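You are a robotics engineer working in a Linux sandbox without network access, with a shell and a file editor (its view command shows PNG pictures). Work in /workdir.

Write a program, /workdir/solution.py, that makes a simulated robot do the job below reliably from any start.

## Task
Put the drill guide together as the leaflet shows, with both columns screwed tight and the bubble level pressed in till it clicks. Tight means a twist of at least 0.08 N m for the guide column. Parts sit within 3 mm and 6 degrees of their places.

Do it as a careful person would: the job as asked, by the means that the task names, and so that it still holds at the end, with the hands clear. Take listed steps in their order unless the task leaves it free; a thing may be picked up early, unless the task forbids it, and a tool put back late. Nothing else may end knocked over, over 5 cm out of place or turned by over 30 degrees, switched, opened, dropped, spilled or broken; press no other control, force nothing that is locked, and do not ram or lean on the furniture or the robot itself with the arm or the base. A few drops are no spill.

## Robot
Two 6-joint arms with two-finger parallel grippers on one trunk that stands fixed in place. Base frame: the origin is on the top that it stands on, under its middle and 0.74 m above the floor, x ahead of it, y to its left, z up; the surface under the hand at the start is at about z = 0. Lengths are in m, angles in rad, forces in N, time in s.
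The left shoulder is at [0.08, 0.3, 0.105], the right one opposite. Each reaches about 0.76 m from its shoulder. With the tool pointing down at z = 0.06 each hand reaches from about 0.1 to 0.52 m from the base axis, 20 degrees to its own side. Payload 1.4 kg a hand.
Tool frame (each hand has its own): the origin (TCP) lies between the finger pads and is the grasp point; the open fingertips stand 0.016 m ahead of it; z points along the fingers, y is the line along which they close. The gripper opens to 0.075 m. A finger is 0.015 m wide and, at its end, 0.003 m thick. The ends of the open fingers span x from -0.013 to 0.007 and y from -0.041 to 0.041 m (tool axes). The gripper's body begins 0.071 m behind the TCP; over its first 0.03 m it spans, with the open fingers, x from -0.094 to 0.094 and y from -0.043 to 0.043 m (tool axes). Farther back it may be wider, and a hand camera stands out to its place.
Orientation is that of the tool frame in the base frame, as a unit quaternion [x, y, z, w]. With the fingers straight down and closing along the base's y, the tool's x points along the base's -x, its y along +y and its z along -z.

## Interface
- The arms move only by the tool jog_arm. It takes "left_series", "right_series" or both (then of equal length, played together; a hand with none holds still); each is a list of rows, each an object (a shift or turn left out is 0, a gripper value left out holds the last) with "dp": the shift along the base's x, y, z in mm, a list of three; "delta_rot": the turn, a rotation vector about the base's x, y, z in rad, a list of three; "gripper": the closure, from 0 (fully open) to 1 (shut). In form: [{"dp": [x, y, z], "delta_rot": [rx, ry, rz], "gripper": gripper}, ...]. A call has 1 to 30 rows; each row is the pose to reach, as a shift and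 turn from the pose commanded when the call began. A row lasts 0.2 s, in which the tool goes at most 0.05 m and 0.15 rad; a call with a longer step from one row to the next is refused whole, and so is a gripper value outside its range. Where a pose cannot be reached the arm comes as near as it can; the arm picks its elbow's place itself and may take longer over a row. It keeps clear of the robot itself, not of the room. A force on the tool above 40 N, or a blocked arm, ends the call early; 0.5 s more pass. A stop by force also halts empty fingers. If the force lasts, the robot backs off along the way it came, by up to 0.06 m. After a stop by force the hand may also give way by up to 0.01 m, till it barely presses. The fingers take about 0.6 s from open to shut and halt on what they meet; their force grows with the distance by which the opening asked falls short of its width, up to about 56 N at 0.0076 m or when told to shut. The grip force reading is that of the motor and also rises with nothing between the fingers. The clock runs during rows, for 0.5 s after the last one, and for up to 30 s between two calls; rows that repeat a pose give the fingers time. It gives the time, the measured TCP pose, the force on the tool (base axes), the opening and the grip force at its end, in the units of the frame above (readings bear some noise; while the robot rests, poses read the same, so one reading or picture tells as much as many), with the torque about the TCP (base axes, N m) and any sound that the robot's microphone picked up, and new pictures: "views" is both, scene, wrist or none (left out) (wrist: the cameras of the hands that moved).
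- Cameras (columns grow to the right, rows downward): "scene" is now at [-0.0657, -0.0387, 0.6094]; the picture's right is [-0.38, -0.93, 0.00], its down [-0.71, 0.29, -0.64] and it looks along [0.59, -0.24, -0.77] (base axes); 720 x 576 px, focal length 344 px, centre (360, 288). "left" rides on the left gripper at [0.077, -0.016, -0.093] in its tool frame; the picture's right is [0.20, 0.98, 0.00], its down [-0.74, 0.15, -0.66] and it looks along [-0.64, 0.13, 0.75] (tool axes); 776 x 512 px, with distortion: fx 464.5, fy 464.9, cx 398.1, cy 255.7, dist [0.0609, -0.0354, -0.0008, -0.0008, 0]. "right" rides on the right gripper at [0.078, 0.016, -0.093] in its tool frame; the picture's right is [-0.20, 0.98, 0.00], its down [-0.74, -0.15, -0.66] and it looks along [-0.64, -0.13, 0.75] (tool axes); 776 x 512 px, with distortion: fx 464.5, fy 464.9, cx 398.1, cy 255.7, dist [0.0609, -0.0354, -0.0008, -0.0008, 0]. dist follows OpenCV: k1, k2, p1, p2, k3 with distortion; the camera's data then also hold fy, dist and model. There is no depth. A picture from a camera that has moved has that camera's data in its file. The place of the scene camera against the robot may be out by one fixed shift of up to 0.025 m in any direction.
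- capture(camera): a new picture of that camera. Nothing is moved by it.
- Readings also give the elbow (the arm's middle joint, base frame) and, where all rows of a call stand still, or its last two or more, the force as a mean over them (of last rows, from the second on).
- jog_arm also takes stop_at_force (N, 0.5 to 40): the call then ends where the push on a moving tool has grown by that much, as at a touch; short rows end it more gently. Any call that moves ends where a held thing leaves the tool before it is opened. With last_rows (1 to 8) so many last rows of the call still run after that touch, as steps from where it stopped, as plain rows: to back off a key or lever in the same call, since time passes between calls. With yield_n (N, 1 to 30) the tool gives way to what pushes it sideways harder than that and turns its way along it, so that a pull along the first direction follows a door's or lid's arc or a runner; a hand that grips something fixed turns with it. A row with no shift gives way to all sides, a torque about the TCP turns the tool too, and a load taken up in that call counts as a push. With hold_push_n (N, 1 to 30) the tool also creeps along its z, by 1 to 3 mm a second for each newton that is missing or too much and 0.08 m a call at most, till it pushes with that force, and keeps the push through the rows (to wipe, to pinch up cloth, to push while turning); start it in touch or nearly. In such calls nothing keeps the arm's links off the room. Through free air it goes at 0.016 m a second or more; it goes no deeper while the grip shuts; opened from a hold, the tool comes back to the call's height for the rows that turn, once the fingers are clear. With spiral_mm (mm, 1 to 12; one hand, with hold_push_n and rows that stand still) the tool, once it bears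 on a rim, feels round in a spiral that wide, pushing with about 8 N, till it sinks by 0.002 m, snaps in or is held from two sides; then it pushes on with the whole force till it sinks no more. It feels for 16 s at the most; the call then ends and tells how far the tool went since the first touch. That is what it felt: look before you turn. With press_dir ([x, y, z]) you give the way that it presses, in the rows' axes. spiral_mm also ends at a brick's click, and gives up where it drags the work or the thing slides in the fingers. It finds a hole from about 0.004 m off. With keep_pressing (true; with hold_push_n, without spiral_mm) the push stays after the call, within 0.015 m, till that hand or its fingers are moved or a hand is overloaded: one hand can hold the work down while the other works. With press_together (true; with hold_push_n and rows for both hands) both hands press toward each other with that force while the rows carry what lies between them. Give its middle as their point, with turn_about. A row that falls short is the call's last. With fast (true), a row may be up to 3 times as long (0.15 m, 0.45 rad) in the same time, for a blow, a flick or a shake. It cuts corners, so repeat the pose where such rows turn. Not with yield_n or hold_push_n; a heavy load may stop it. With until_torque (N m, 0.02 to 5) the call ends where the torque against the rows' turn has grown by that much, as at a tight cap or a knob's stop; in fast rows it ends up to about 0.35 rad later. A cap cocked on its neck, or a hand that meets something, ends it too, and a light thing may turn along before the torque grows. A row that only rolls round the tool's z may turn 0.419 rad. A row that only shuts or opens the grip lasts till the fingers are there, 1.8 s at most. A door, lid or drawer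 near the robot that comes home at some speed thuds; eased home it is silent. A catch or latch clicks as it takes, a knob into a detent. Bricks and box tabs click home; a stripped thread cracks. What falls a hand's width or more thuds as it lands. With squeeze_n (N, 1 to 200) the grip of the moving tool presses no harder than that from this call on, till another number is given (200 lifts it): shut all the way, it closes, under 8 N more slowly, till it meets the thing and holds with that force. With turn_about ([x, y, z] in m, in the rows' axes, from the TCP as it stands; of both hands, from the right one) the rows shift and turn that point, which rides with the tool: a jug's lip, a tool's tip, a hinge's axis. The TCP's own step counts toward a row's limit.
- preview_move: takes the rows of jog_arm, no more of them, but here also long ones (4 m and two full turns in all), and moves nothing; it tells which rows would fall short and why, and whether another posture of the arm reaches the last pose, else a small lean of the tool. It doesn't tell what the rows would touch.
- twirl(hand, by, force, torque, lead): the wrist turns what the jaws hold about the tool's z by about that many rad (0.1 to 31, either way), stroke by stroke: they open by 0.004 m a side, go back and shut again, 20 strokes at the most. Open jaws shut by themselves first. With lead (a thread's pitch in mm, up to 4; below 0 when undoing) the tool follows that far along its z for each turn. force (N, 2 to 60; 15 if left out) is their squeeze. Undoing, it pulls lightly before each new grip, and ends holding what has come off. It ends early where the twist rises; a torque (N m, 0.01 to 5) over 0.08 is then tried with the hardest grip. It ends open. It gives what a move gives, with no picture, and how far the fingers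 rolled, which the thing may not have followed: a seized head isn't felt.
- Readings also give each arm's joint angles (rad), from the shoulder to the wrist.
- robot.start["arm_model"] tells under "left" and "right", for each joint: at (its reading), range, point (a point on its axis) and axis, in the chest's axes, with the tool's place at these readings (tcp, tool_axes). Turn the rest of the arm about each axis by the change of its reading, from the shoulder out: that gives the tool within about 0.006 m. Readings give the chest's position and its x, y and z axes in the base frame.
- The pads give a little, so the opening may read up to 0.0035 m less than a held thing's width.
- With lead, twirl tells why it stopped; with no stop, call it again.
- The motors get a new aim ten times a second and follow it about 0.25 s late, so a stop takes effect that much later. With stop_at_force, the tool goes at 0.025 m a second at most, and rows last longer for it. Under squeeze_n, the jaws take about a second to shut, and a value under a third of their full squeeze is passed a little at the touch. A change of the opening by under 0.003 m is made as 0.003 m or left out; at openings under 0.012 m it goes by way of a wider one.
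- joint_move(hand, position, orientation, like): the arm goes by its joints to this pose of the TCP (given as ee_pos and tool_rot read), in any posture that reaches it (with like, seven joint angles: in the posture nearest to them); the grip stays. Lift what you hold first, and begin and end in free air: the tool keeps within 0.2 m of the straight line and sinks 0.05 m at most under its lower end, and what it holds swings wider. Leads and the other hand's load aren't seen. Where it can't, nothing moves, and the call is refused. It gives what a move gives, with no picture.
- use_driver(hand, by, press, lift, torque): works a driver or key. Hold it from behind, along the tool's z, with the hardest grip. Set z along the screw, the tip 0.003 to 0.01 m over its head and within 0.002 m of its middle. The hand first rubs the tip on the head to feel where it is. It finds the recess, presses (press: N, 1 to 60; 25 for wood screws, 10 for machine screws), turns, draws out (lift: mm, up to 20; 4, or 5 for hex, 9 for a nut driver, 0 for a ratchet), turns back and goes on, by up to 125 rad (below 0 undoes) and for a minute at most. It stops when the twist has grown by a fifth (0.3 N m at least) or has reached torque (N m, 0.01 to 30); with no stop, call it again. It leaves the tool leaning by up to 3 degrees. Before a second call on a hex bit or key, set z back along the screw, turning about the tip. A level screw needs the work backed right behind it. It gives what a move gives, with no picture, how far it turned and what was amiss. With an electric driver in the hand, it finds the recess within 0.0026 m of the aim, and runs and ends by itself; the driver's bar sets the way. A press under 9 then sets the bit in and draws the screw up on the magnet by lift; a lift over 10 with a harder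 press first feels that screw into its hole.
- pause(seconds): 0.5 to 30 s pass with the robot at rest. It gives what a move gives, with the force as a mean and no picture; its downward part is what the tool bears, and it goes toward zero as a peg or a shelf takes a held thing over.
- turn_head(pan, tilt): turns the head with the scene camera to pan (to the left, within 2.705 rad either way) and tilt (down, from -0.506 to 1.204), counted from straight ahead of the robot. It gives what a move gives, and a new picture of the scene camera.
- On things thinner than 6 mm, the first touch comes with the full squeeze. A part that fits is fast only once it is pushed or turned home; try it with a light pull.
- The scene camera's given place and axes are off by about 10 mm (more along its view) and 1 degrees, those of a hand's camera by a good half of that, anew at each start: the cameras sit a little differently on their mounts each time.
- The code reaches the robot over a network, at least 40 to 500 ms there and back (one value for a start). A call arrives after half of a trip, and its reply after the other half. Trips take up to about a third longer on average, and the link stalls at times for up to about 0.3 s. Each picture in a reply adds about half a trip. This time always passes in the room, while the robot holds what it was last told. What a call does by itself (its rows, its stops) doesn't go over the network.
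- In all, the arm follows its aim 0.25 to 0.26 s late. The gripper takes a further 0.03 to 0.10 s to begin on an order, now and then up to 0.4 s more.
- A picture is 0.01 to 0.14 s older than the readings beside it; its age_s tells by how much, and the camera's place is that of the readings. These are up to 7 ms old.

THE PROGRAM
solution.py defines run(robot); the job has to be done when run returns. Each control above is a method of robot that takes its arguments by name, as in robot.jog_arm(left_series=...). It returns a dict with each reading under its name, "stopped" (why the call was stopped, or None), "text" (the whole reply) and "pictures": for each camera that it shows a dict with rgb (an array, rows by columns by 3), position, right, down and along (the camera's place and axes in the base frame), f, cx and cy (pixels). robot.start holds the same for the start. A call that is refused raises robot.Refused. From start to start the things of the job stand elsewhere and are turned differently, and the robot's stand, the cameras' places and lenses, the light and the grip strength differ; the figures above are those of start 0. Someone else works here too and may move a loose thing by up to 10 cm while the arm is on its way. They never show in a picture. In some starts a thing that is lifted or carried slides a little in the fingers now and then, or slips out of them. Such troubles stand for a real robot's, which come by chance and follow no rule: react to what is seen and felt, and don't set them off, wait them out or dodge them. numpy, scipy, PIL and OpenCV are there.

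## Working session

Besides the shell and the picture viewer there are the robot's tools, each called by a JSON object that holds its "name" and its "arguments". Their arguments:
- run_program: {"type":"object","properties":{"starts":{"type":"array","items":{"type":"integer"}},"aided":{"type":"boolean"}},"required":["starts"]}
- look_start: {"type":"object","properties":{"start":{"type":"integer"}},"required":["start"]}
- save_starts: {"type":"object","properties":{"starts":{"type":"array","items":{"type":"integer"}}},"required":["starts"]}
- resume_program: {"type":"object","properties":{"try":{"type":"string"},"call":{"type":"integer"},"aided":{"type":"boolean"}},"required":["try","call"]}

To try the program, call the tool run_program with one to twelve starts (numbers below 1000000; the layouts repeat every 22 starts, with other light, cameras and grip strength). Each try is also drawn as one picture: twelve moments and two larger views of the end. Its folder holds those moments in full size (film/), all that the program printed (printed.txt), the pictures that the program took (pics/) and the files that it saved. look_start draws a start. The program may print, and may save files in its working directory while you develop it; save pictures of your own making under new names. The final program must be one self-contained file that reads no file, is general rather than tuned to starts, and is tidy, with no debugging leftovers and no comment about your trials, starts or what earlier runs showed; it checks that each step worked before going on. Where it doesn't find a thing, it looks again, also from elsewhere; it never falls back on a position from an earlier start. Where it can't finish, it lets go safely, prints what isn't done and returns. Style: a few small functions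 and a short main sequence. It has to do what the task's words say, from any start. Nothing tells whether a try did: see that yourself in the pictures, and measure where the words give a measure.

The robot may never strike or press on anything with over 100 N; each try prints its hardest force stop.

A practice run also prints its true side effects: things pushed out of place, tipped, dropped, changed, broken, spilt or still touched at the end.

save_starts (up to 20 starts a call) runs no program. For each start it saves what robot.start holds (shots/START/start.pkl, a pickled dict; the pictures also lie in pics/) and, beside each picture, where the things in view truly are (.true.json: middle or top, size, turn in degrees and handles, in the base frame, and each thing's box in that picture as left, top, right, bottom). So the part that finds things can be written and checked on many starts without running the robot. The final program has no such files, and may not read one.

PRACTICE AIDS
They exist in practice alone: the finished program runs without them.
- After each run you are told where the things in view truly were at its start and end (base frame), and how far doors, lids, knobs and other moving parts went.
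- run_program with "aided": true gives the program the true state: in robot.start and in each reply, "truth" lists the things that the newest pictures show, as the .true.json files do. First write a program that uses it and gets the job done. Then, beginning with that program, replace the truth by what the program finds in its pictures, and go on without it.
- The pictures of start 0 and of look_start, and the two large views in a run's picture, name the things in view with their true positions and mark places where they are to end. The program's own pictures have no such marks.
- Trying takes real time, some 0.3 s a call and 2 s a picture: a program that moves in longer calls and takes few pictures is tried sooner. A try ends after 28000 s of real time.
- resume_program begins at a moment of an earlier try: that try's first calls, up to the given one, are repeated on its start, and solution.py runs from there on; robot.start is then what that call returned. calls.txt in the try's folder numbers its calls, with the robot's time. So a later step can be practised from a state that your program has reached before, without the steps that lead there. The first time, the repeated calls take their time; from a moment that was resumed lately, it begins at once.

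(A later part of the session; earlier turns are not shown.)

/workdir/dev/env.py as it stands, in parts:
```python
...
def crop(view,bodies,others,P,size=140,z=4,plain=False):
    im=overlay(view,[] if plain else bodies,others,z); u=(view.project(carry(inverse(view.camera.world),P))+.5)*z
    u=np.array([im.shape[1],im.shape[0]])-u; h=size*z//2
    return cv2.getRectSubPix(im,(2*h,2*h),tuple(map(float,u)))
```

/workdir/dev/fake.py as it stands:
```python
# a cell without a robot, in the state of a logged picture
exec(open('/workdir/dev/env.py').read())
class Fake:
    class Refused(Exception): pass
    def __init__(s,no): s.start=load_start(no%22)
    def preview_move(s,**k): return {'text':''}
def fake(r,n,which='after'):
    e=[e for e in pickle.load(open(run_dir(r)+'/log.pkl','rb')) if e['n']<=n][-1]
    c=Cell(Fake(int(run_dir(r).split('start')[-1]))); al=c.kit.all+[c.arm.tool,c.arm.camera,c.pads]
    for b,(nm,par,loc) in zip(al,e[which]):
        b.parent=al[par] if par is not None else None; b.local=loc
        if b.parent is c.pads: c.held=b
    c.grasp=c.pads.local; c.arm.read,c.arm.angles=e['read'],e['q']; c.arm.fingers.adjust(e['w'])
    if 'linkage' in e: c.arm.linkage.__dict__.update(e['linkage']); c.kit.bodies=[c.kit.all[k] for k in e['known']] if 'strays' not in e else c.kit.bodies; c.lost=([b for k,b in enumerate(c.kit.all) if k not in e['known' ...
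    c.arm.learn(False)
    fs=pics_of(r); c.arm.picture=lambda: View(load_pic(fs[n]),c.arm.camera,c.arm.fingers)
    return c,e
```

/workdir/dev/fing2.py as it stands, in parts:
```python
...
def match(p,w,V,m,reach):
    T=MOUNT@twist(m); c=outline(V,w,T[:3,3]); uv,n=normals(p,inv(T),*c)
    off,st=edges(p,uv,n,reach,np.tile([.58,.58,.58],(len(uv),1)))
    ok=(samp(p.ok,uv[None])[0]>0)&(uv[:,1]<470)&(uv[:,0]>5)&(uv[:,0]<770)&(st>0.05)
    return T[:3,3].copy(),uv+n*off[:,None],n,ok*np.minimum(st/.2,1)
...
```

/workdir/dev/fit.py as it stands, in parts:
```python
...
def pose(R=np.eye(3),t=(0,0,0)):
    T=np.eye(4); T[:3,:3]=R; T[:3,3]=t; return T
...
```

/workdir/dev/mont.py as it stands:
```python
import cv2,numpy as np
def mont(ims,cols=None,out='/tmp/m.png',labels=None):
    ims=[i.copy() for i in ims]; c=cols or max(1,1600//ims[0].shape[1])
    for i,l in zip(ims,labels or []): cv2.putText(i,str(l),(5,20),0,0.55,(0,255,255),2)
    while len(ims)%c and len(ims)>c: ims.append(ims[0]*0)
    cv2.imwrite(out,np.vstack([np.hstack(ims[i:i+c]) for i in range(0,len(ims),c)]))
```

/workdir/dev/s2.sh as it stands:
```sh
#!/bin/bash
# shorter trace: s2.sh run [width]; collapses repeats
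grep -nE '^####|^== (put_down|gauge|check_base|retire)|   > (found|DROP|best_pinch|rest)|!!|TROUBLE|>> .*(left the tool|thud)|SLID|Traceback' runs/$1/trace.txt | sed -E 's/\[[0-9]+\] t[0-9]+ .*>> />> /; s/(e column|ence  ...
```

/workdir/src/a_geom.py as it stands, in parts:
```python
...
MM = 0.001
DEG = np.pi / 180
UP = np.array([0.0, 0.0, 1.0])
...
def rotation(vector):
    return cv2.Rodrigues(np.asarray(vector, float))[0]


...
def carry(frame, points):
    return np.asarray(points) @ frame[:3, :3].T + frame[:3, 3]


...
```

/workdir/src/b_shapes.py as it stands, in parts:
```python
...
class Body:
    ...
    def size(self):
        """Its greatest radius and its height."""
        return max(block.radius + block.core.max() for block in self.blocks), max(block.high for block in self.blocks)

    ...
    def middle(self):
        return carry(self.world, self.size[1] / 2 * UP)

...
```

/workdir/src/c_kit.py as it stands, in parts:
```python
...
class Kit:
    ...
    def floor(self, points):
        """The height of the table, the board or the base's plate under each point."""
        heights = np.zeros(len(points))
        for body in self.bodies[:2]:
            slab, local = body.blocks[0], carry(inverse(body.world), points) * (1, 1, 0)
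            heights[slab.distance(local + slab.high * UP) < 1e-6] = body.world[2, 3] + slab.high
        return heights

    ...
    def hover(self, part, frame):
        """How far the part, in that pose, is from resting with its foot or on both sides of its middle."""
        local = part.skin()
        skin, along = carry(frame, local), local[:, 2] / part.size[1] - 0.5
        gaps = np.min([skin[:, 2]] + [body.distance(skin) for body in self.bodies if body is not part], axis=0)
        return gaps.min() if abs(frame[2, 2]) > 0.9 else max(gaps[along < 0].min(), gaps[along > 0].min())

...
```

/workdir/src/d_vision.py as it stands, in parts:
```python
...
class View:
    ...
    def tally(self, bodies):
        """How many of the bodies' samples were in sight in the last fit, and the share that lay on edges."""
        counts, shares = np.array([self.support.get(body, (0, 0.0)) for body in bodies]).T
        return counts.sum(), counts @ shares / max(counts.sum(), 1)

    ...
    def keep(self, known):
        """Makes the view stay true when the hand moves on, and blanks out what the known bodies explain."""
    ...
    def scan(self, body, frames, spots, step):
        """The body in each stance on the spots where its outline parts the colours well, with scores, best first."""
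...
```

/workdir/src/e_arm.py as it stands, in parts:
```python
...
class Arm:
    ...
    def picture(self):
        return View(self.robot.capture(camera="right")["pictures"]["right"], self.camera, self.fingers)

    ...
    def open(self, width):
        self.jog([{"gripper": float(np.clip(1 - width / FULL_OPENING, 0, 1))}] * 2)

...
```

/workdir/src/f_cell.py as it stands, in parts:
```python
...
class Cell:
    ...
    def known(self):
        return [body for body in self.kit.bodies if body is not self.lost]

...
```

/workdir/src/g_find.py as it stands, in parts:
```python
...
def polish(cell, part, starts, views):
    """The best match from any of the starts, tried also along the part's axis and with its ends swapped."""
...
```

{"name": "run_program", "arguments": {"starts": [100,101,102,103,104,105,106,107,108,109], "aided": true}}

```text
start 100: the program ran to its end; ended at 1002 s after 647 calls; force stops 0; side effects: none; picture: runs/036_start100/film.png
truly, at the start (base frame, m): drill guide base middle [0.405, -0.116, 0.033], turned -1.0 degrees; guide bushing middle [0.188, -0.203, 0.026], turned -1.0 degrees; fence pin middle [0.24, -0.204, 0.033], turned -1.0 degrees; fence pin middle [0.286, -0.205, 0.033], turned -1.0 degrees; return spring middle [0.216, -0.139, 0.047], turned -1.0 degrees; return spring middle [0.281, -0.141, 0.047], turned -1.0 degrees; guide carriage middle [0.584, -0.163, 0.024], turned -1.0 degrees; drill spindle middle [0.606, -0.083, 0.079], turned -1.0 degrees; bubble level middle [0.543, -0.218, 0.02], turned -1.0 degrees; guide column middle [0.181, -0.075, 0.087], turned -1.0 degrees; guide column middle [0.256, -0.077, 0.087], turned -1.0 degrees; drill guide parts board middle [0.404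, -0.146, 0.013], turned -1.0 degrees; drill guide leaflet middle [0.503, 0.13, 0.133], turned 5.0 degrees; bit stand middle [0.606, -0.083, 0.043], turned -1.0 degrees
truly, at the end (base frame, m): drill guide base middle [0.405, -0.117, 0.033], turned -1.0 degrees; guide bushing middle [0.405, -0.117, 0.041], turned -11.0 degrees; fence pin middle [0.382, -0.08, 0.049], turned -10.0 degrees; fence pin middle [0.43, -0.081, 0.049], turned -11.0 degrees; return spring middle [0.357, -0.116, 0.077], turned -10.0 degrees; return spring middle [0.453, -0.118, 0.077], turned -21.0 degrees; guide carriage middle [0.405, -0.117, 0.124], turned -1.0 degrees; drill spindle middle [0.405, -0.117, 0.109], turned 49.0 degrees; bubble level middle [0.404, -0.151, 0.044], turned -1.0 degrees; guide column middle [0.357, -0.115, 0.117], turned -10.0 degrees; guide column middle [0.453, -0.118, 0.117], turned -10.0 degrees; drill guide parts board middle [0.404, -0.146, 0.013], turned -1.0 degrees; drill guide leaflet middle [0.503, 0.13, 0.133], turned 5.0 degrees; bit stand middle [0.606, -0.083, 0.043], turned -1.0 degrees
real 2016 cpu 150 pics 216

start 101: the program ran to its end; ended at 2717 s after 986 calls; force stops 0; side effects: none; picture: runs/036_start101/film.png
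truly, at the start (base frame, m): drill guide base middle [0.411, -0.103, 0.033], turned -1.0 degrees; guide bushing middle [0.195, -0.193, 0.026], turned -1.0 degrees; fence pin middle [0.247, -0.193, 0.033], turned -1.0 degrees; fence pin middle [0.293, -0.194, 0.033], turned -1.0 degrees; return spring middle [0.223, -0.129, 0.047], turned -1.0 degrees; return spring middle [0.288, -0.13, 0.047], turned -1.0 degrees; guide carriage middle [0.591, -0.147, 0.024], turned -1.0 degrees; drill spindle middle [0.611, -0.066, 0.079], turned -1.0 degrees; bubble level middle [0.55, -0.202, 0.02], turned -1.0 degrees; guide column middle [0.186, -0.066, 0.087], turned -1.0 degrees; guide column middle [0.261, -0.066, 0.087], turned -1.0 degrees; drill guide leaflet middle [0.472, 0.121, 0.133], turned -2.0 degrees; drill guide parts board middle [0.411, -0.133, 0.013], turned -1.0 degrees; bit stand middle [0.612, -0.067, 0.043], turned -1.0 degrees
truly, at the end (base frame, m): drill guide base middle [0.4, -0.143, 0.033], turned 27.0 degrees; guide bushing middle [0.4, -0.143, 0.041], turned -44.0 degrees; fence pin middle [0.362, -0.122, 0.049], turned 14.0 degrees; fence pin middle [0.404, -0.1, 0.049], turned 18.0 degrees; return spring middle [0.223, -0.129, 0.047], turned -1.0 degrees; return spring middle [0.288, -0.13, 0.047], turned -1.0 degrees; guide carriage middle [0.495, -0.209, 0.024], turned -1.0 degrees; drill spindle middle [0.611, -0.067, 0.079], turned -1.0 degrees; bubble level middle [0.415, -0.173, 0.044], turned 18.0 degrees; guide column middle [0.283, -0.332, 0.008], turned -36.0 degrees; guide column middle [0.442, -0.121, 0.117], turned 6.0 degrees; drill guide leaflet middle [0.475, 0.133, 0.133], turned -3.0 degrees; drill guide parts board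 middle [0.411, -0.133, 0.013], turned -1.0 degrees; bit stand middle [0.612, -0.067, 0.043], turned -1.0 degrees
column : the column was not found
real 5216 cpu 1873 pics 384

start 102: the program ran to its end; ended at 1651 s after 521 calls; force stops 0; side effects: none; picture: runs/036_start102/film.png
truly, at the start (base frame, m): drill guide base middle [0.404, -0.11, 0.033], turned 3.0 degrees; guide bushing middle [0.195, -0.215, 0.026], turned 3.0 degrees; fence pin middle [0.247, -0.212, 0.033], turned 3.0 degrees; fence pin middle [0.292, -0.209, 0.033], turned 3.0 degrees; return spring middle [0.218, -0.149, 0.047], turned 3.0 degrees; return spring middle [0.283, -0.145, 0.047], turned 3.0 degrees; guide carriage middle [0.586, -0.142, 0.024], turned 3.0 degrees; drill spindle middle [0.602, -0.06, 0.079], turned 3.0 degrees; bubble level middle [0.549, -0.2, 0.02], turned 3.0 degrees; guide column middle [0.177, -0.088, 0.087], turned 3.0 degrees; guide column middle [0.252, -0.084, 0.087], turned 3.0 degrees; drill guide leaflet middle [0.428, 0.162, 0.133], turned 16.0 degrees; drill guide parts board middle [0.406, -0.14, 0.013], turned 3.0 degrees; bit stand middle [0.602, -0.061, 0.043], turned 3.0 degrees
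truly, at the end (base frame, m): drill guide base middle [0.404, -0.11, 0.033], turned 3.0 degrees; guide bushing middle [0.405, -0.11, 0.041], turned 0.0 degrees; fence pin middle [0.379, -0.076, 0.049], turned 3.0 degrees; fence pin middle [0.426, -0.073, 0.049], turned 3.0 degrees; return spring middle [0.218, -0.149, 0.047], turned 3.0 degrees; return spring middle [0.283, -0.145, 0.047], turned 3.0 degrees; guide carriage middle [0.494, -0.21, 0.024], turned 3.0 degrees; drill spindle middle [0.601, -0.06, 0.079], turned 3.0 degrees; bubble level middle [0.406, -0.144, 0.044], turned 3.0 degrees; guide column middle [0.141, -0.16, 0.017], turned -25.0 degrees; guide column middle [0.452, -0.108, 0.117], turned -5.0 degrees; drill guide leaflet middle [0.428, 0.162, 0.133], turned 16.0 degrees; drill guide parts board middle [0.406, -0.14, 0.013], turned 3.0 degrees; bit stand middle [0.602, -0.061, 0.043], turned 3.0 degrees
column : the column was not found
real 3664 cpu 1182 pics 190

start 103: the program ran to its end; ended at 1150 s after 697 calls; force stops 0; side effects: none; picture: runs/036_start103/film.png
truly, at the start (base frame, m): drill guide base middle [0.403, -0.115, 0.033], turned 0.0 degrees; guide bushing middle [0.187, -0.206, 0.026], turned 0.0 degrees; fence pin middle [0.239, -0.206, 0.033], turned 0.0 degrees; fence pin middle [0.285, -0.206, 0.033], turned 0.0 degrees; return spring middle [0.215, -0.142, 0.047], turned 0.0 degrees; return spring middle [0.28, -0.142, 0.047], turned 0.0 degrees; guide carriage middle [0.582, -0.158, 0.024], turned 0.0 degrees; drill spindle middle [0.603, -0.077, 0.079], turned 0.0 degrees; bubble level middle [0.542, -0.213, 0.02], turned 0.0 degrees; guide column middle [0.178, -0.079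, 0.087], turned 0.0 degrees; guide column middle [0.253, -0.079, 0.087], turned 0.0 degrees; drill guide leaflet middle [0.423, 0.176, 0.133], turned -3.0 degrees; drill guide parts board middle [0.403, -0.145, 0.013], turned 0.0 degrees; bit stand middle [0.603, -0.078, 0.043], turned 0.0 degrees
truly, at the end (base frame, m): drill guide base middle [0.403, -0.115, 0.033], turned 0.0 degrees; guide bushing middle [0.403, -0.115, 0.041], turned -10.0 degrees; fence pin middle [0.379, -0.079, 0.049], turned 0.0 degrees; fence pin middle [0.427, -0.079, 0.049], turned -1.0 degrees; return spring middle [0.355, -0.115, 0.077], turned 14.0 degrees; return spring middle [0.452, -0.115, 0.077], turned -10.0 degrees; guide carriage middle [0.403, -0.115, 0.124], turned 0.0 degrees; drill spindle middle [0.404, -0.115, 0.109], turned 50.0 degrees; bubble level middle [0.403, -0.149, 0.044], turned 0.0 degrees; guide column middle [0.355, -0.115, 0.117], turned 3.0 degrees; guide column middle [0.451, -0.115, 0.117], turned -6.0 degrees; drill guide leaflet middle [0.423, 0.176, 0.133], turned -3.0 degrees; drill guide parts board middle [0.403, -0.145, 0.013], turned 0.0 degrees; bit stand middle [0.603, -0.078, 0.043], turned 0.0 degrees
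real 2292 cpu 213 pics 233

start 104: the program ran to its end; ended at 1770 s after 1042 calls; force stops 0; side effects: none; picture: runs/036_start104/film.png
truly, at the start (base frame, m): drill guide base middle [0.403, -0.115, 0.033], turned -1.0 degrees; guide bushing middle [0.187, -0.205, 0.026], turned -1.0 degrees; fence pin middle [0.239, -0.206, 0.033], turned -1.0 degrees; fence pin middle [0.285, -0.206, 0.033], turned -1.0 degrees; return spring middle [0.215, -0.141, 0.047], turned -1.0 degrees; return spring middle [0.28, -0.142, 0.047], turned -1.0 degrees; guide carriage middle [0.583, -0.159, 0.024], turned -1.0 degrees; drill spindle middle [0.603, -0.079, 0.079], turned -1.0 degrees; bubble level middle [0.542, -0.215, 0.02], turned -1.0 degrees; guide column middle [0.179, -0.078, 0.087], turned -1.0 degrees; guide column middle [0.254, -0.079, 0.087], turned -1.0 degrees; drill guide leaflet middle [0.434, 0.166, 0.133], turned 4.0 degrees; drill guide parts board middle [0.403, -0.145, 0.013], turned -1.0 degrees; bit stand middle [0.604, -0.08, 0.043], turned -1.0 degrees
truly, at the end (base frame, m): drill guide base middle [0.403, -0.116, 0.033], turned -1.0 degrees; guide bushing middle [0.404, -0.116, 0.041], turned -71.0 degrees; fence pin middle [0.38, -0.079, 0.049], turned -11.0 degrees; fence pin middle [0.428, -0.08, 0.049], turned -11.0 degrees; return spring middle [0.355, -0.116, 0.077], turned -12.0 degrees; return spring middle [0.451, -0.116, 0.077], turned -4.0 degrees; guide carriage middle [0.404, -0.116, 0.124], turned -1.0 degrees; drill spindle middle [0.404, -0.116, 0.109], turned 49.0 degrees; bubble level middle [0.403, -0.15, 0.044], turned -31.0 degrees; guide column middle [0.355, -0.115, 0.117],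 turned -7.0 degrees; guide column middle [0.451, -0.116, 0.117], turned -160.0 degrees; drill guide leaflet middle [0.434, 0.166, 0.133], turned 4.0 degrees; drill guide parts board middle [0.403, -0.146, 0.013], turned -1.0 degrees; bit stand middle [0.604, -0.08, 0.043], turned -1.0 degrees
real 3541 cpu 600 pics 386

start 105: the program ran to its end; ended at 3320 s after 935 calls; force stops 0; side effects: none; picture: runs/036_start105/film.png
truly, at the start (base frame, m): drill guide base middle [0.4, -0.105, 0.033], turned 0.0 degrees; guide bushing middle [0.185, -0.197, 0.026], turned 0.0 degrees; fence pin middle [0.237, -0.197, 0.033], turned 0.0 degrees; fence pin middle [0.283, -0.197, 0.033], turned 0.0 degrees; return spring middle [0.212, -0.133, 0.047], turned 0.0 degrees; return spring middle [0.277, -0.133, 0.047], turned 0.0 degrees; guide carriage middle [0.58, -0.147, 0.024], turned 0.0 degrees; drill spindle middle [0.6, -0.066, 0.079], turned 0.0 degrees; bubble level middle [0.54, -0.203, 0.02], turned 0.0 degrees; guide column middle [0.175, -0.07, 0.087], turned 0.0 degrees; guide column middle [0.25, -0.07, 0.087], turned 0.0 degrees; drill guide leaflet middle [0.479, 0.143, 0.133], turned -7.0 degrees; drill guide parts board middle [0.4, -0.135, 0.013], turned 0.0 degrees; bit stand middle [0.6, -0.067, 0.043], turned 0.0 degrees
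truly, at the end (base frame, m): drill guide base middle [0.401, -0.105, 0.033], turned 0.0 degrees; fence pin middle [0.376, -0.069, 0.049], turned 0.0 degrees; fence pin middle [0.425, -0.069, 0.049], turned 0.0 degrees; return spring middle [0.353, -0.104, 0.077], turned 5.0 degrees; guide carriage middle [0.401, -0.105, 0.124], turned 0.0 degrees; drill spindle middle [0.623, -0.063, 0.126], turned 12.0 degrees; bubble level middle [0.401, -0.139, 0.044], turned 0.0 degrees; guide column middle [0.353, -0.105, 0.117], turned -15.0 degrees; guide column middle [0.449, -0.105, 0.117], turned -9.0 degrees; drill guide leaflet middle [0.479, 0.143, 0.133], turned -7.0 degrees; bit stand middle [0.601, -0.067, 0.043], turned 0.0 degrees; drill guide parts board middle [0.4, -0.135, 0.013], turned 0.0 degrees
le "solution.py", line 851, in travel
    if not self.arm.move(waypoint):
           ~~~~~~~~~~~~~^^^^^^^^^^
  File "solution.py", line 712, in move
    if not self.jog(rows + rows[-1:], **options):
           ~~~~~~~~^^^^^^^^^^^^^^^^^^^^^^^^^^^^^
  File "solution.py", line 667, in jog
    self.take(self.robot.jog_arm(right_series=rows, **options))
              ~~~~~~~~~~~~~~~~~~^^^^^^^^^^^^^^^^^^^^^^^^^^^^^^
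  File "solution.py", line 1629, in call
    if time.time()-T0>CAP[0]: raise RuntimeError('time cap')
                              ^^^^^^^^^^^^^^^^^^^^^^^^^^^^^^
RuntimeError: time cap

real 7207 cpu 3347 pics 331

start 106: the program ran to its end; ended at 997 s after 670 calls; force stops 0; side effects: none; picture: runs/036_start106/film.png
truly, at the start (base frame, m): drill guide base middle [0.406, -0.109, 0.033], turned 3.0 degrees; guide bushing middle [0.197, -0.214, 0.026], turned 3.0 degrees; fence pin middle [0.249, -0.211, 0.033], turned 3.0 degrees; fence pin middle [0.295, -0.208, 0.033], turned 3.0 degrees; return spring middle [0.22, -0.148, 0.047], turned 3.0 degrees; return spring middle [0.285, -0.144, 0.047], turned 3.0 degrees; guide carriage middle [0.588, -0.14, 0.024], turned 3.0 degrees; drill spindle middle [0.603, -0.059, 0.079], turned 3.0 degrees; bubble level middle [0.552, -0.199, 0.02], turned 3.0 degrees; guide column middle [0.179, -0.088, 0.087], turned 3.0 degrees; guide column middle [0.254, -0.083, 0.087], turned 3.0 degrees; drill guide parts board middle [0.408, -0.139, 0.013], turned 3.0 degrees; drill guide leaflet middle [0.438, 0.162, 0.133], turned -6.0 degrees; bit stand middle [0.603, -0.059, 0.043], turned 3.0 degrees
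truly, at the end (base frame, m): drill guide base middle [0.407, -0.109, 0.033], turned 4.0 degrees; guide bushing middle [0.407, -0.109, 0.041], turned 5.0 degrees; fence pin middle [0.38, -0.075, 0.049], turned 3.0 degrees; fence pin middle [0.428, -0.071, 0.049], turned 3.0 degrees; return spring middle [0.359, -0.111, 0.077], turned 7.0 degrees; return spring middle [0.454, -0.106, 0.077], turned -7.0 degrees; guide carriage middle [0.407, -0.109, 0.124], turned 4.0 degrees; drill spindle middle [0.407, -0.109, 0.109], turned 54.0 degrees; bubble level middle [0.409, -0.143, 0.044], turned 4.0 degrees; guide column middle [0.359, -0.112, 0.117], turned 12.0 degrees; guide column middle [0.454, -0.106, 0.117], turned -5.0 degrees; drill guide leaflet middle [0.438, 0.162, 0.133], turned -6.0 degrees; drill guide parts board middle [0.408, -0.139, 0.013], turned 3.0 degrees; bit stand middle [0.604, -0.059, 0.043], turned 3.0 degrees
real 2056 cpu 202 pics 223

start 107: the program ran to its end; ended at 1159 s after 735 calls; force stops 0; side effects: none; picture: runs/036_start107/film.png
truly, at the start (base frame, m): drill guide base middle [0.406, -0.089, 0.033], turned -4.0 degrees; guide carriage middle [0.582, -0.145, 0.024], turned -4.0 degrees; bubble level middle [0.538, -0.197, 0.02], turned -4.0 degrees; drill guide leaflet middle [0.4, 0.167, 0.133], turned 10.0 degrees; drill guide parts board middle [0.403, -0.119, 0.013], turned -4.0 degrees; bit stand middle [0.608, -0.067, 0.043], turned -4.0 degrees; pack bottom shell middle [0.466, 0.121, -0.183], turned 0.0 degrees; battery parts board middle [0.466, 0.091, -0.188], turned 0.0 degrees; contact carrier middle [0.631, 0.186, -0.176], turned 0.0 degrees
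truly, at the end (base frame, m): drill guide base middle [0.406, -0.089, 0.033], turned -4.0 degrees; guide bushing middle [0.406, -0.089, 0.041], turned -13.0 degrees; fence pin middle [0.385, -0.051, 0.049], turned -15.0 degrees; return spring middle [0.357, -0.085, 0.077], turned -26.0 degrees; return spring middle [0.454, -0.092, 0.077], turned -4.0 degrees; guide carriage middle [0.406, -0.089, 0.124], turned -4.0 degrees; drill spindle middle [0.406, -0.089, 0.109], turned 55.0 degrees; bubble level middle [0.403, -0.123, 0.044], turned -4.0 degrees; guide column middle [0.358, -0.085, 0.117], turned -11.0 degrees; guide column middle [0.454, -0.093, 0.117], turned -31.0 degrees; drill guide leaflet middle [0.4, 0.167, 0.133], turned 10.0 degrees; drill guide parts board middle [0.404, -0.119, 0.013], turned -4.0 degrees; bit stand middle [0.608, -0.067, 0.043], turned -4.0 degrees; pack bottom shell middle [0.466, 0.121, -0.183], turned 0.0 degrees; battery parts board middle [0.466, 0.091, -0.188], turned 0.0 degrees; contact carrier middle [0.631, 0.186, -0.176], turned 0.0 degrees
real 2232 cpu 249 pics 245

start 108: the program ran to its end; ended at 1595 s after 797 calls; force stops 0; side effects: none; picture: runs/036_start108/film.png
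truly, at the start (base frame, m): drill guide base middle [0.408, -0.093, 0.033], turned -2.0 degrees; guide bushing middle [0.19, -0.176, 0.026], turned -2.0 degrees; fence pin middle [0.242, -0.178, 0.033], turned -2.0 degrees; fence pin middle [0.288, -0.18, 0.033], turned -2.0 degrees; return spring middle [0.219, -0.113, 0.047], turned -2.0 degrees; return spring middle [0.284, -0.116, 0.047], turned -2.0 degrees; guide carriage middle [0.586, -0.143, 0.024], turned -2.0 degrees; drill spindle middle [0.61, -0.063, 0.079], turned -2.0 degrees; bubble level middle [0.544, -0.197, 0.02], turned -2.0 degrees; guide column middle [0.185, -0.049, 0.087], turned -2.0 degrees; guide column middle [0.26, -0.052, 0.087], turned -2.0 degrees; drill guide leaflet middle [0.495, 0.158, 0.133], turned 12.0 degrees; drill guide parts board middle [0.407, -0.123, 0.013], turned -2.0 degrees; bit stand middle [0.61, -0.064, 0.043], turned -2.0 degrees
truly, at the end (base frame, m): drill guide base middle [0.409, -0.094, 0.033], turned -2.0 degrees; guide bushing middle [0.408, -0.093, 0.041], turned -13.0 degrees; fence pin middle [0.386, -0.056, 0.049], turned -12.0 degrees; fence pin middle [0.434, -0.058, 0.049], turned -13.0 degrees; return spring middle [0.361, -0.092, 0.077], turned -15.0 degrees; return spring middle [0.456, -0.095, 0.077], turned -13.0 degrees; guide carriage middle [0.409, -0.094, 0.124], turned -2.0 degrees; drill spindle middle [0.408, -0.094, 0.109], turned 108.0 degrees; bubble level middle [0.407, -0.127, 0.044], turned -3.0 degrees; guide column middle [0.361, -0.091, 0.117], turned -7.0 degrees; guide column middle [0.456, -0.096, 0.117], turned -20.0 degrees; drill guide leaflet middle [0.495, 0.158, 0.133], turned 12.0 degrees; drill guide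 parts board middle [0.407, -0.123, 0.013], turned -2.0 degrees; bit stand middle [0.61, -0.064, 0.043], turned -2.0 degrees
real 3807 cpu 836 pics 276

start 109: the program ran to its end; ended at 1660 s after 757 calls; force stops 0; side effects: none; picture: runs/036_start109/film.png
truly, at the start (base frame, m): drill guide base middle [0.407, -0.09, 0.033], turned -3.0 degrees; guide bushing middle [0.188, -0.172, 0.026], turned -3.0 degrees; fence pin middle [0.24, -0.174, 0.033], turned -3.0 degrees; fence pin middle [0.286, -0.176, 0.033], turned -3.0 degrees; return spring middle [0.218, -0.109, 0.047], turned -3.0 degrees; return spring middle [0.283, -0.112, 0.047], turned -3.0 degrees; guide carriage middle [0.585, -0.14, 0.024], turned -3.0 degrees; drill spindle middle [0.609, -0.06, 0.079], turned -3.0 degrees; bubble level middle [0.542, -0.194, 0.02], turned -3.0 degrees; guide column middle [0.184, -0.045, 0.087], turned -3.0 degrees; guide column middle [0.259, -0.048, 0.087], turned -3.0 degrees; drill guide leaflet middle [0.411, 0.163, 0.133], turned 7.0 degrees; drill guide parts board middle [0.406, -0.12, 0.013], turned -3.0 degrees; bit stand middle [0.608, -0.061, 0.043], turned -3.0 degrees
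truly, at the end (base frame, m): drill guide base middle [0.407, -0.09, 0.033], turned -3.0 degrees; guide bushing middle [0.407, -0.09, 0.041], turned -73.0 degrees; fence pin middle [0.385, -0.053, 0.049], turned -12.0 degrees; fence pin middle [0.433, -0.055, 0.049], turned -13.0 degrees; return spring middle [0.359, -0.088, 0.077], turned -13.0 degrees; return spring middle [0.455, -0.093, 0.077], turned -7.0 degrees; guide carriage middle [0.407, -0.091, 0.124], turned -3.0 degrees; drill spindle middle [0.407, -0.09, 0.109], turned 16.0 degrees; bubble level middle [0.406, -0.124, 0.044], turned -12.0 degrees; guide column middle [0.359, -0.088, 0.117], turned -12.0 degrees; guide column middle [0.455, -0.092, 0.117], turned -11.0 degrees; drill guide leaflet middle [0.411, 0.163, 0.133], turned 7.0 degrees; drill guide parts board middle [0.406, -0.12, 0.013], turned -3.0 degrees; bit stand middle [0.609, -0.061, 0.043], turned -3.0 degrees
real 3622 cpu 673 pics 261
```

```bash
cd /workdir; cp dev/final_a.py solution.py; for s in $(ls runs | grep ^036_); do echo "--- $s"; dev/s2.sh $s 120 | grep -v '####' | head -30; done
```

```text
--- 036_start100
914:== retire
--- 036_start101
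318: > DROP mid[265. -46. 168.] t1 dir-108 w 0.0
338: > found mid[262. -50. 96.] t0 dir-63 TRUE [187. -66. 87.] y-1.0 t0 | [261. -67. 87.] y2.0 t0 cpu 39
340:== check_base
366: held [-151. 32.9 64.3] t 0 SLID [187. -66. 87.] y-1.0 t0 | [260. -67. 151.] y2.0 t0
543: > DROP mid[187. -42. 168.] t1 dir-151 w 0.0
586: > found mid[ 36. -70. 9.] t89 dir-109 TRUE [ 37. -105. 8.] y165.0 t90 | [ 459. -104. 117.] y-21.0 t0 cpu 128
588:== check_base
607: > best_pinch at 125 az -109 lean 55 tool tilt 34 cpu 21.4
615: !! pick the hand was held up on its way to the column
648: > found mid[ 36. -70. 9.] t89 dir-109 TRUE [ 37. -105. 8.] y165.0 t90 | [ 459. -104. 117.] y-21.0 t0 cpu 113
650:== check_base
667: > best_pinch at 125 az 71 lean 90 tool tilt 1 cpu 23.9
676: !! pick the hand was held up on its way to the column
709: > found mid[ 36. -70. 8.] t90 dir71 TRUE [ 37. -105. 8.] y165.0 t90 | [ 459. -104. 117.] y-21.0 t0 cpu 107
711:== check_base
718: > best_pinch at 25 az 71 lean 90 tool tilt 0 cpu 16.2
732:== put_down column
733: > rest -0.2 mid[ 338. -213. 20.] t90 dir-70
770: > best_pinch at 105 az -70 lean 55 tool tilt 35 cpu 38.3
785:== put_down column
786: > rest 1.0 mid[ 359. -215. 87.] t0 dir-49
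874:== gaug[-48 0]
971: held [-51.8 -4.6 63.6] t 2 SLID [ 362. -104. 149.] y151.0 t176 | [ 459. -104. 117.] y-21.0 t0
1032: held [-51.9 -6.3 64.3] t 1 SLID [ 361. -106. 152.] y150.0 t176 | [ 459. -104. 117.] y-21.0 t0
1033:== put_down column
1034: > rest 1.0 mid[ 359. -215. 87.] t0 dir-91
1084: > found mid[ 358. -219. 86.] t0 dir-156 TRUE [ 370. -229. 87.] y155.0 t180 | [ 459. -104. 117.] y-21.0 t0 cpu 64
1124:== gaug[-48 0]
1168: held [-53.2 -6.7 63.6] t 5 SLID [ 362. -102. 150.] y126.0 t176 | [ 459. -104. 117.] y-21.0 t0
1197: held [-47.9 -5.5 51.6] t 4 SLID [ 367. -102. 146.] y125.0 t176 | [ 459. -103. 117.] y-21.0 t0
--- 036_start102
280: > DROP mid[ 594. -161. 58.] t0 dir2 w 0.0
296: > found mid[ 578. -137. 24.] t0 dir4 TRUE [ 579. -144. 24.] y3.0 t0 cpu 11
379: > DROP mid[262. -81. 128.] t3 dir-26 w 15.3
383: held [-151. 34.5 0.7] t 4 SLID [177. -88. 87.] y3.0 t0 | [257. -85. 87.] y-2.0 t4
404: > found mid[251. -80. 88.] t0 dir-92 TRUE [177. -88. 87.] y3.0 t0 | [252. -84. 87.] y-1.0 t0 cpu 35
601: > DROP mid[175. -84. 168.] t0 dir-94 w 0.0
686: !! find the column was not found
778: !! find the column was not found
779:TROUBLE the column was not found
780:== retire
--- 036_start103
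645: > DROP mid[ 282. -145. 117.] t0 dir-3 w 0.0
661: > found mid[ 283. -146. 46.] t0 dir78 TRUE [ 215. -142. 47.] y0.0 t0 | [ 280. -142. 47.] y-10.0 t0 cpu 21
751: >> heard: thud
753: > DROP mid[ 217. -150. 148.] t0 dir-39 w 0.0
769: > found mid[ 217. -149. 46.] t0 dir133 TRUE [ 215. -142. 47.] y0.0 t0 | [ 452. -115. 77.] y-10.0 t0 cpu 20
993:== retire
--- 036_start104
308: held [-152.6 31.8 45.8] t 1 SLID [179. -78. 87.] y-1.0 t0 | [252. -81. 133.] y1.0 t0
314: > DROP mid[254. -67. 171.] t0 dir58 w 0.0
348: > found mid[ 184. -114. 20.] t90 dir34 TRUE [179. -78. 87.] y-1.0 t0 | [ 185. -134. 20.] y-52.0 t90 cpu 116
350:== check_base
357: > best_pinch at 125 az 34 lean 90 tool tilt 10 cpu 7.4
372:== put_down column
373: > rest -0.2 mid[ 332. -229. 20.] t90 dir-70
411: > best_pinch at 65 az -70 lean 55 tool tilt 36 cpu 23.1
425:== put_down column
426: > rest 1.0 mid[ 352. -231. 87.] t0 dir-111
519:== gaug[48 0]
679:== put_down column
680: > rest 1.0 mid[ 352. -231. 87.] t0 dir-142
737: > found mid[ 353. -231. 87.] t180 dir42 TRUE [179. -78. 87.] y-1.0 t0 | [ 362. -238. 87.] y-49.0 t180 cpu 56
739:== check_base
746: > best_pinch at 45 az -111 lean 125 tool tilt 55 cpu 11.0
762:== put_down column
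763: > rest -0.59 mid[ 352. -231. 20.] t90 dir-55
807: > best_pinch at 45 az -54 lean 55 tool tilt 36 cpu 25.4
822:== put_down column
823: > rest 1.0 mid[ 353. -231. 87.] t0 dir-137
1208: > DROP mid[ 277. -129. 108.] t0 dir-102 w 0.0
1224: > found mid[ 277. -129. 47.] t0 dir141 TRUE [ 215. -141. 47.] y-1.0 t0 | [ 280. -142. 47.] y-1.0 t0 cpu 27
1397: > DROP mid[ 477. -225. 96.] t0 dir-5 w 0.0
1413: > found mid[ 472. -223. 24.] t0 dir-5 TRUE [ 481. -222. 24.] y-1.0 t0 cpu 17
1509: held [ -7.3 -81.6 80.8] t 2 SLID [ 394. -200. 154.] y50.0 t4
1550:== retire
--- 036_start105
489: > DROP mid[177. -67. 157.] t1 dir-120 w 15.2
493: held [-226.7 33. 0.4] t 1 SLID [175. -70. 87.] y-9.0 t1 | [ 448. -105. 117.] y-9.0 t0
514: > found mid[177. -68. 85.] t0 dir-44 TRUE [175. -70. 87.] y-9.0 t0 | [ 448. -105. 117.] y-9.0 t0 cpu 42
516:== check_base
708: > DROP mid[ 278. -129. 177.] t0 dir-169 w 0.0
724: > found mid[ 279. -130. 47.] t0 dir111 TRUE [ 212. -133. 47.] y0.0 t0 | [ 278. -133. 47.] y1.0 t0 cpu 21
956: > DROP mid[598. -60. 202.] t1 dir143 w 0.0
1050: > found mid[619. -5. 36.] t64 dir-63 TRUE [623. -63. 126.] y12.0 t23 cpu 867
1052:== check_base
1058: !! best_pinch the hand has no room at the spindle
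1149: > found mid[597. -63. 66.] t155 dir-167 TRUE [623. -63. 126.] y12.0 t23 cpu 721
1151:== check_base
1157: !! best_pinch the hand has no room at the spindle
1243: > found mid[598. -63. 65.] t156 dir-167 TRUE [623. -63. 126.] y12.0 t23 cpu 674
1245:== check_base
1252: !! best_pinch the hand has no room at the spindle
1339: > found mid[600. -61. 65.] t158 dir-169 TRUE [623. -63. 126.] y12.0 t23 cpu 703
1341:== check_base
1348: !! best_pinch the hand has no room at the spindle
1379:Traceback (most recent call last):
--- 036_start106
482: > DROP mid[179. -97. 158.] t1 dir-146 w 15.1
486: held [-226.2 35.1 0.1] t 1 SLID [179. -87. 87.] y3.0 t0 | [ 454. -106. 117.] y-5.0 t0
507: > found mid[179. -99. 85.] t0 dir-86 TRUE [179. -88. 87.] y3.0 t0 | [ 454. -106. 117.] y-5.0 t0 cpu 38
912: held [ 2. 8.5 143.4] t 4 SLID [ 406. -109. 213.] y54.0 t3
955:== retire
--- 036_start107
271: > DROP mid[ 585. -131. 66.] t0 dir0 w 0.0
287: > found mid[ 580. -134. 24.] t0 dir0 TRUE [ 576. -147. 24.] y-5.0 t0 cpu 13
532: > DROP mid[181. -51. 168.] t0 dir-155 w 0.0
552: > found mid[181. -52. 85.] t0 dir96 TRUE [184. -36. 87.] y-11.0 t0 | [454. -93. 117.] y-31.0 t0 cpu 41
748: held [-122.5 -27.4 64.4] t 2 SLID [ 216. -102. 47.] y-4.0 t0 | [ 281. -108. 111.] y-5.0 t0
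751: > DROP mid[ 285. -117. 128.] t2 dir-100 w 0.0
767: > found mid[ 283. -116. 47.] t0 dir-70 TRUE [ 216. -102. 47.] y-4.0 t0 | [ 281. -108. 47.] y-5.0 t0 cpu 21
1047:== retire
--- 036_start108
271: > DROP mid[ 593. -171. 57.] t0 dir-5 w 0.0
287: > found mid[ 579. -147. 24.] t0 dir-3 TRUE [ 579. -145. 24.] y-2.0 t0 cpu 15
913: >> heard: thud
915: > DROP mid[546. -94. 206.] t0 dir-121 w 0.0
975: > found mid[ 524. -150. 23.] t85 dir-30 TRUE [ 524. -150. 23.] y57.0 t84 cpu 537
979: > best_pinch at 110 az -28 lean 90 tool tilt 21 cpu 4.2
993:== put_down spindle
994: > rest -0.2 mid[ 325. -166. 26.] t90 dir-68
1000: held [ 75. -21.3 28.3] t 68 SLID [ 530. -152. 64.] y36.0 t67
1001: !! lift the spindle did not come up
1026: > found mid[ 526. -145. 23.] t84 dir-30 TRUE [ 526. -145. 23.] y50.0 t84 cpu 102
1030: > best_pinch at 110 az -27 lean 90 tool tilt 30 cpu 6.0
1044:== put_down spindle
1045: > rest -0.2 mid[ 325. -166. 26.] t90 dir-68
1051: held [ 75.5 -12.5 37.6] t 72 SLID [ 531. -144. 70.] y28.0 t71
1104: held [-109.7 -21.3 87.3] t 83 SLID [ 320. -169. 108.] y7.0 t83
1165:== retire
--- 036_start109
167: held [-24.5 34.8 48.3] t 1 SLID [384. -53. 80.] y-12.0 t0 | [433. -55. 49.] y-13.0 t0
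508: > DROP mid[182. -40. 168.] t0 dir-77 w 0.0
528: > found mid[181. -42. 85.] t0 dir62 TRUE [184. -45. 87.] y-6.0 t0 | [455. -92. 117.] y-11.0 t0 cpu 41
942: > DROP mid[547. -80. 215.] t1 dir174 w 0.0
990: > found mid[ 476. -241. 15.] t90 dir-69 TRUE [ 471. -254. 15.] y-162.0 t92 cpu 459
1013: held [ 49. -105.4 74.9] t 88 SLID [ 473. -257. 90.] y-162.0 t91
1024: held [ -0.4 5. 141.9] t 2 SLID [404. -89. 212.] y17.0 t2
1087:== retire
```

```bash
cd /workdir; ls runs/036_start101 | head -8; ls runs/036_start101/pics | wc -l; grep -nE 'pic[0-9]+ find|polish|found' runs/036_start101/trace.txt | sed -n '1,60p' | cut -c1-60 | awk '{printf "%s %s %s %s %s %s %s| ", $2,$3,($2==">"?$4:""),($2==">"?$5:""),($2==">"?$6:""),($2==">"?$7:""),($2==">"?$8:"")}'; echo; echo; grep -nE 'pic[0-9]+ find|polish|found' runs/036_start102/trace.txt | awk '{if($2==">")print; else printf "%s ", $2}' | cut -c1-130 | sed -n '3,20p'
```

```text
calls.txt
film
film.png
log.pkl
pics
printed.txt
solution.py
trace.txt
774
pic78 find     | pic79 find     | pic80 find     | > polish 0.77 mid[262. -50. 85.] t0| pic81 find     | > polish 0.63 mid[262. -50. 96.] t0| > found mid[262. -50. 96.] t0 dir-63| pic82 find     | pic124 find     | pic125 find     | pic126 find     | > polish 0.37 mid[404. -54. 90.] t6| pic127 find     | pic128 find     | pic129 find     | > polish 0.36 mid[343. -11. 56.] t11| pic130 find     | pic131 find     | pic132 find     | > polish 0.74 mid[ 36. -70. 9.]| pic133 find     | > polish 0.75 mid[ 36. -70. 9.]| > found mid[ 36. -70. 9.] t89| pic134 find     | pic137 find     | pic138 find     | pic139 find     | pic140 find     | > polish 0.34 mid[345. -2. 72.] t5| pic141 find     | pic142 find     | pic143 find     | > polish 0.74 mid[ 36. -70. 9.]| pic144 find     | > polish 0.76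 mid[ 36. -70. 9.]| > found mid[ 36. -70. 9.] t89| pic145 find     | pic149 find     | pic150 find     | pic151 find     | > polish 0.34 mid[346. -11. 55.] t10| pic152 find     | pic153 find     | pic154 find     | pic155 find     | > polish 0.72 mid[ 37. -69. 8.]| pic156 find     | > polish 0.74 mid[ 36. -70. 8.]| > found mid[ 36. -70. 8.] t90| pic157 find     | pic260 find     | pic261 find     | pic262 find     | > polish 0.77 mid[ 359. -219. 85.]| pic263 find     | > polish 0.72 mid[ 358. -219. 86.]| > found mid[ 358. -219. 86.] t0| pic264 find     | pic307 find     | pic308 find     | 

pic74 pic95 pic96 pic97 399:   > polish 0.74 mid[251. -80.  86.] t1 dir-98
pic98 403:   > polish 0.73 mid[251. -80.  88.] t0 dir-92
404:   > found mid[251. -80.  88.] t0 dir-92 TRUE e column [177. -88.  87.] y3.0 t0 | e column [252. -84.  87.] y-1.0 t0 cpu 35
pic99 pic140 pic141 pic142 pic143 619:   > polish 0.27 mid[ 224. -201.   18.] t88 dir178
pic144 pic145 pic146 pic147 632:   > polish 0.39 mid[ 144. -171.   20.] t100 dir-123
pic148 pic149 pic150 642:   > polish 0.35 mid[ 307. -121.  127.] t10 dir77
pic151 pic152 pic153 652:   > polish 0.27 mid[ 317. -400.    8.] t88 dir-179
pic154 pic155 pic156 662:   > polish 0.43 mid[385. -73.  86.] t102 dir180
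pic157 pic158 pic159 672:   > polish 0.5 mid[ 581. -419.   71.] t17 dir18
pic160 676:   > polish 0.36 mid[ 582. -419.   71.] t17 dir18
pic161 pic162 pic163 !! pic164 pic165 pic166 701:   > polish 0.3 mid[ 249. -142.   45.] t99 dir4
pic167 pic168 pic169 pic170 714:   > polish 0.4 mid[ 137. -180.   18.] t97 dir-122
pic171 pic172 pic173 724:   > polish 0.41 mid[ 150. -161.   22.] t99 dir-123
pic174 pic175 pic176 734:   > polish 0.28 mid[ 307. -126.  127.] t166 dir-106
pic177 pic178 pic179 744:   > polish 0.29 mid[ 349. -389.   16.] t88 dir-162
pic180 pic181 pic182 754:   > polish 0.37 mid[469. -63.  93.] t8 dir-59
pic183 pic184 pic185 764:   > polish 0.48 mid[ 574. -419.   72.] t12 dir18
pic186 768:   > polish 0.35 mid[ 585. -416.   69.] t20 dir17
```

```bash
cd /workdir; cat > /tmp/v2.py <<'E'
import sys,cv2,numpy as np,glob,os
# raw pictures (turned 180) : v2.py run n n n
run=sys.argv[1]; fs=sorted(glob.glob(f'/workdir/runs/{run}/pics/*_right.json'),key=lambda f:int(os.path.basename(f).split('_')[0])); ims=[]
for n in sys.argv[2:]:
    im=cv2.imread(fs[int(n)][:-5]+'.png')[::-1,::-1].copy(); im=(255*(im/255.)**0.75).astype(np.uint8); cv2.putText(im,n,(5,25),0,0.8,(0,255,255),2); ims.append(im)
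if len(ims)%2: ims.append(ims[0]*0)
cv2.imwrite('/tmp/m.png',np.vstack([np.hstack(ims[i:i+2]) for i in range(0,len(ims),2)]))
E
python /tmp/v2.py 036_start102 144 145 146 147
```

```text
(no output)
```

View /tmp/m.png

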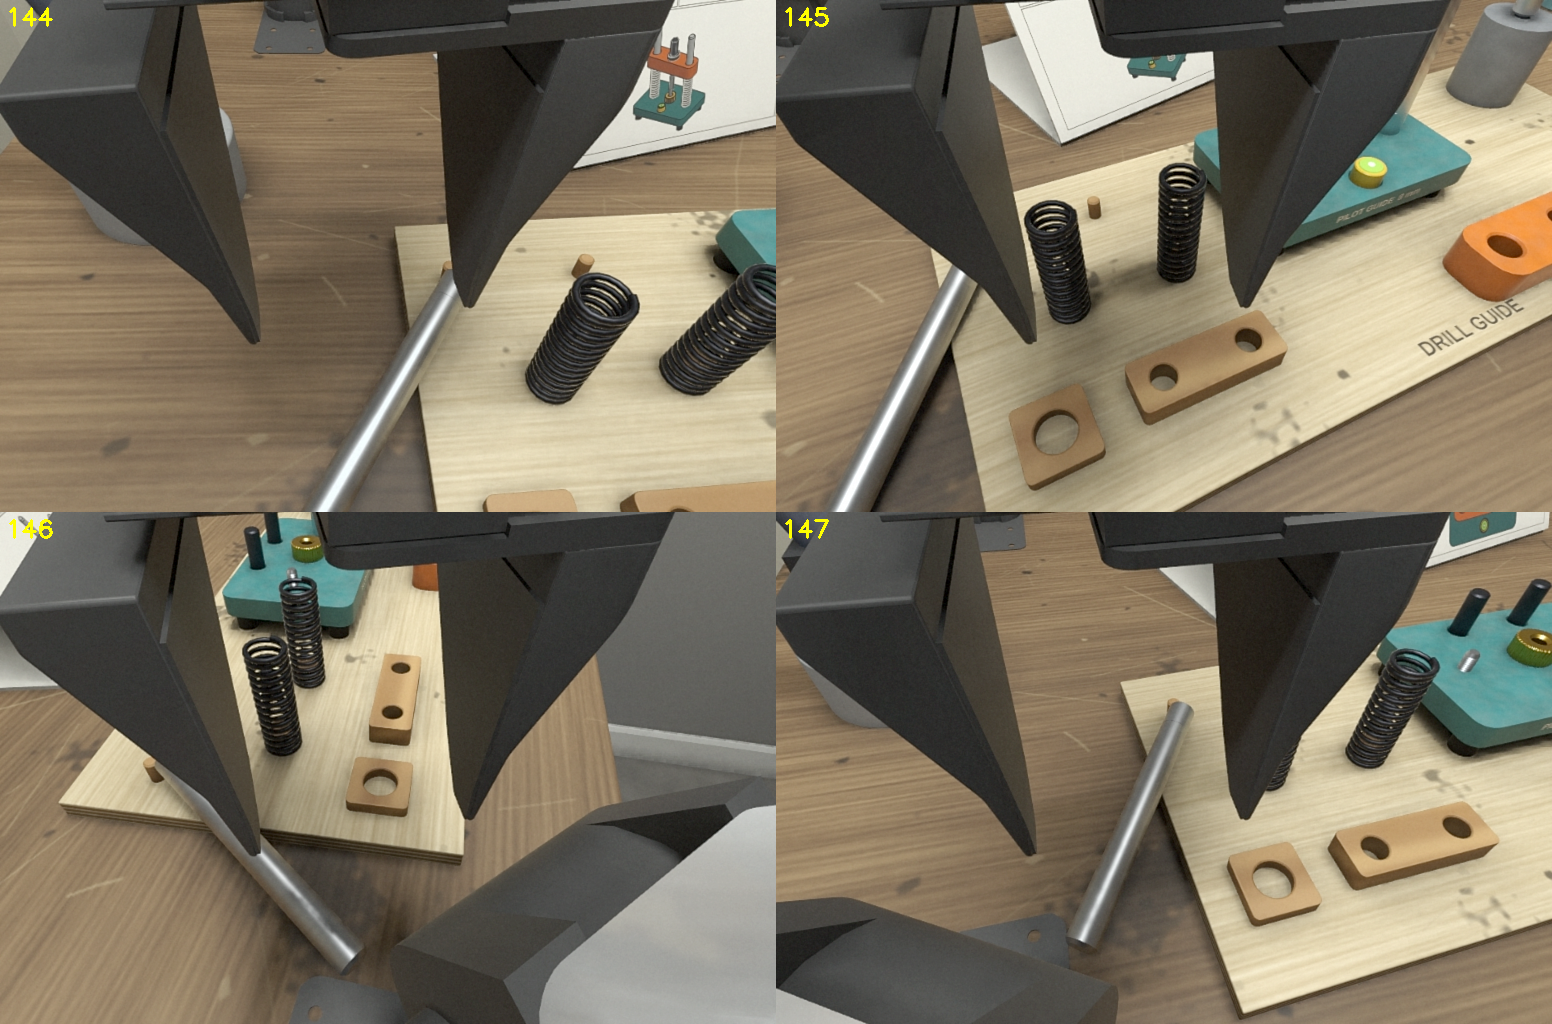

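```bash
cd /workdir; cat > /tmp/f1.py <<'E'
exec(open('/workdir/dev/fake.py').read())
def views_of(r,ns,lost):
    vs=[]
    for n in ns:
        c,e=fake(r,n); v=c.arm.picture(); vs.append((c,v))
    c=vs[-1][0]; out=[]
    for cc,v in vs:
        v.keep(cc.known()); out.append(v)
    return c,out
def parts_of(cell,part,views):
    counts, shares = np.array([view.tally([part]) for view in views]).T
    contrasts = [view.scan(part, [pose(-part.middle) @ part.world], part.middle[None], 2 * MM) for view in views]
    skin = carry(part.world, part.skin())
    return counts,np.round(shares,2),[round(f[0][0],2) if f else 0 for f in contrasts],'buried',round((cell.kit.floor(skin) - skin[:, 2] > 4 * MM).mean(),2),'hover',round(cell.kit.hover(part, part.world)/MM,1)
def axis(p,T): return f"mid{np.round(carry(T,p.size[1]/2*UP)*1000)} t{round(np.arccos(np.clip(T[2,2],-1,1))/DEG)} dir{round(np.arctan2(T[1,2],T[0,2])/DEG)}"
def rod(part,mid,t,d): return pose(np.array(mid)*MM,rotation(d*DEG*UP)@rotation((0,t*DEG,0)))@pose(-part.size[1]/2*UP)
E
cat > /tmp/f2.py <<'E'
exec(open('/tmp/f1.py').read())
c,vs=views_of('036_start102',(146,147),None); p=c.lost
for st in (rod(p,(144,-171,20),100,-123),rod(p,(141,-160,17),98,-123)):
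    s,f=match(c,p,st,vs); print(round(s,2),axis(p,f),parts_of(c,p,vs))
s,f=polish(c,p,[rod(p,(144,-171,20),100,-123)],vs); match(c,p,f,vs); print(round(s,2),axis(p,f),parts_of(c,p,vs))
cv2.imwrite('/tmp/m.png',np.hstack([crop(v,[p],c.known(),p.middle,320,2) for v in vs]))
E
python /tmp/f2.py
```

```text
0.39 mid[ 144. -171.   20.] t100 dir-123 (array([146., 214.]), array([0.23, 0.47]), [np.float64(0.25), np.float64(0.57)], 'buried', np.float64(0.0), 'hover', np.float64(3.8))
-0.06 mid[ 149. -152.    0.] t106 dir-125 (array([145., 190.]), array([0.53, 0.52]), [np.float64(0.52), np.float64(0.44)], 'buried', np.float64(0.55), 'hover', np.float64(-4.8))
0.41 mid[ 150. -162.   25.] t105 dir-124 (array([136., 205.]), array([0.39, 0.44]), [np.float64(0.38), np.float64(0.43)], 'buried', np.float64(0.0), 'hover', np.float64(8.4))
```

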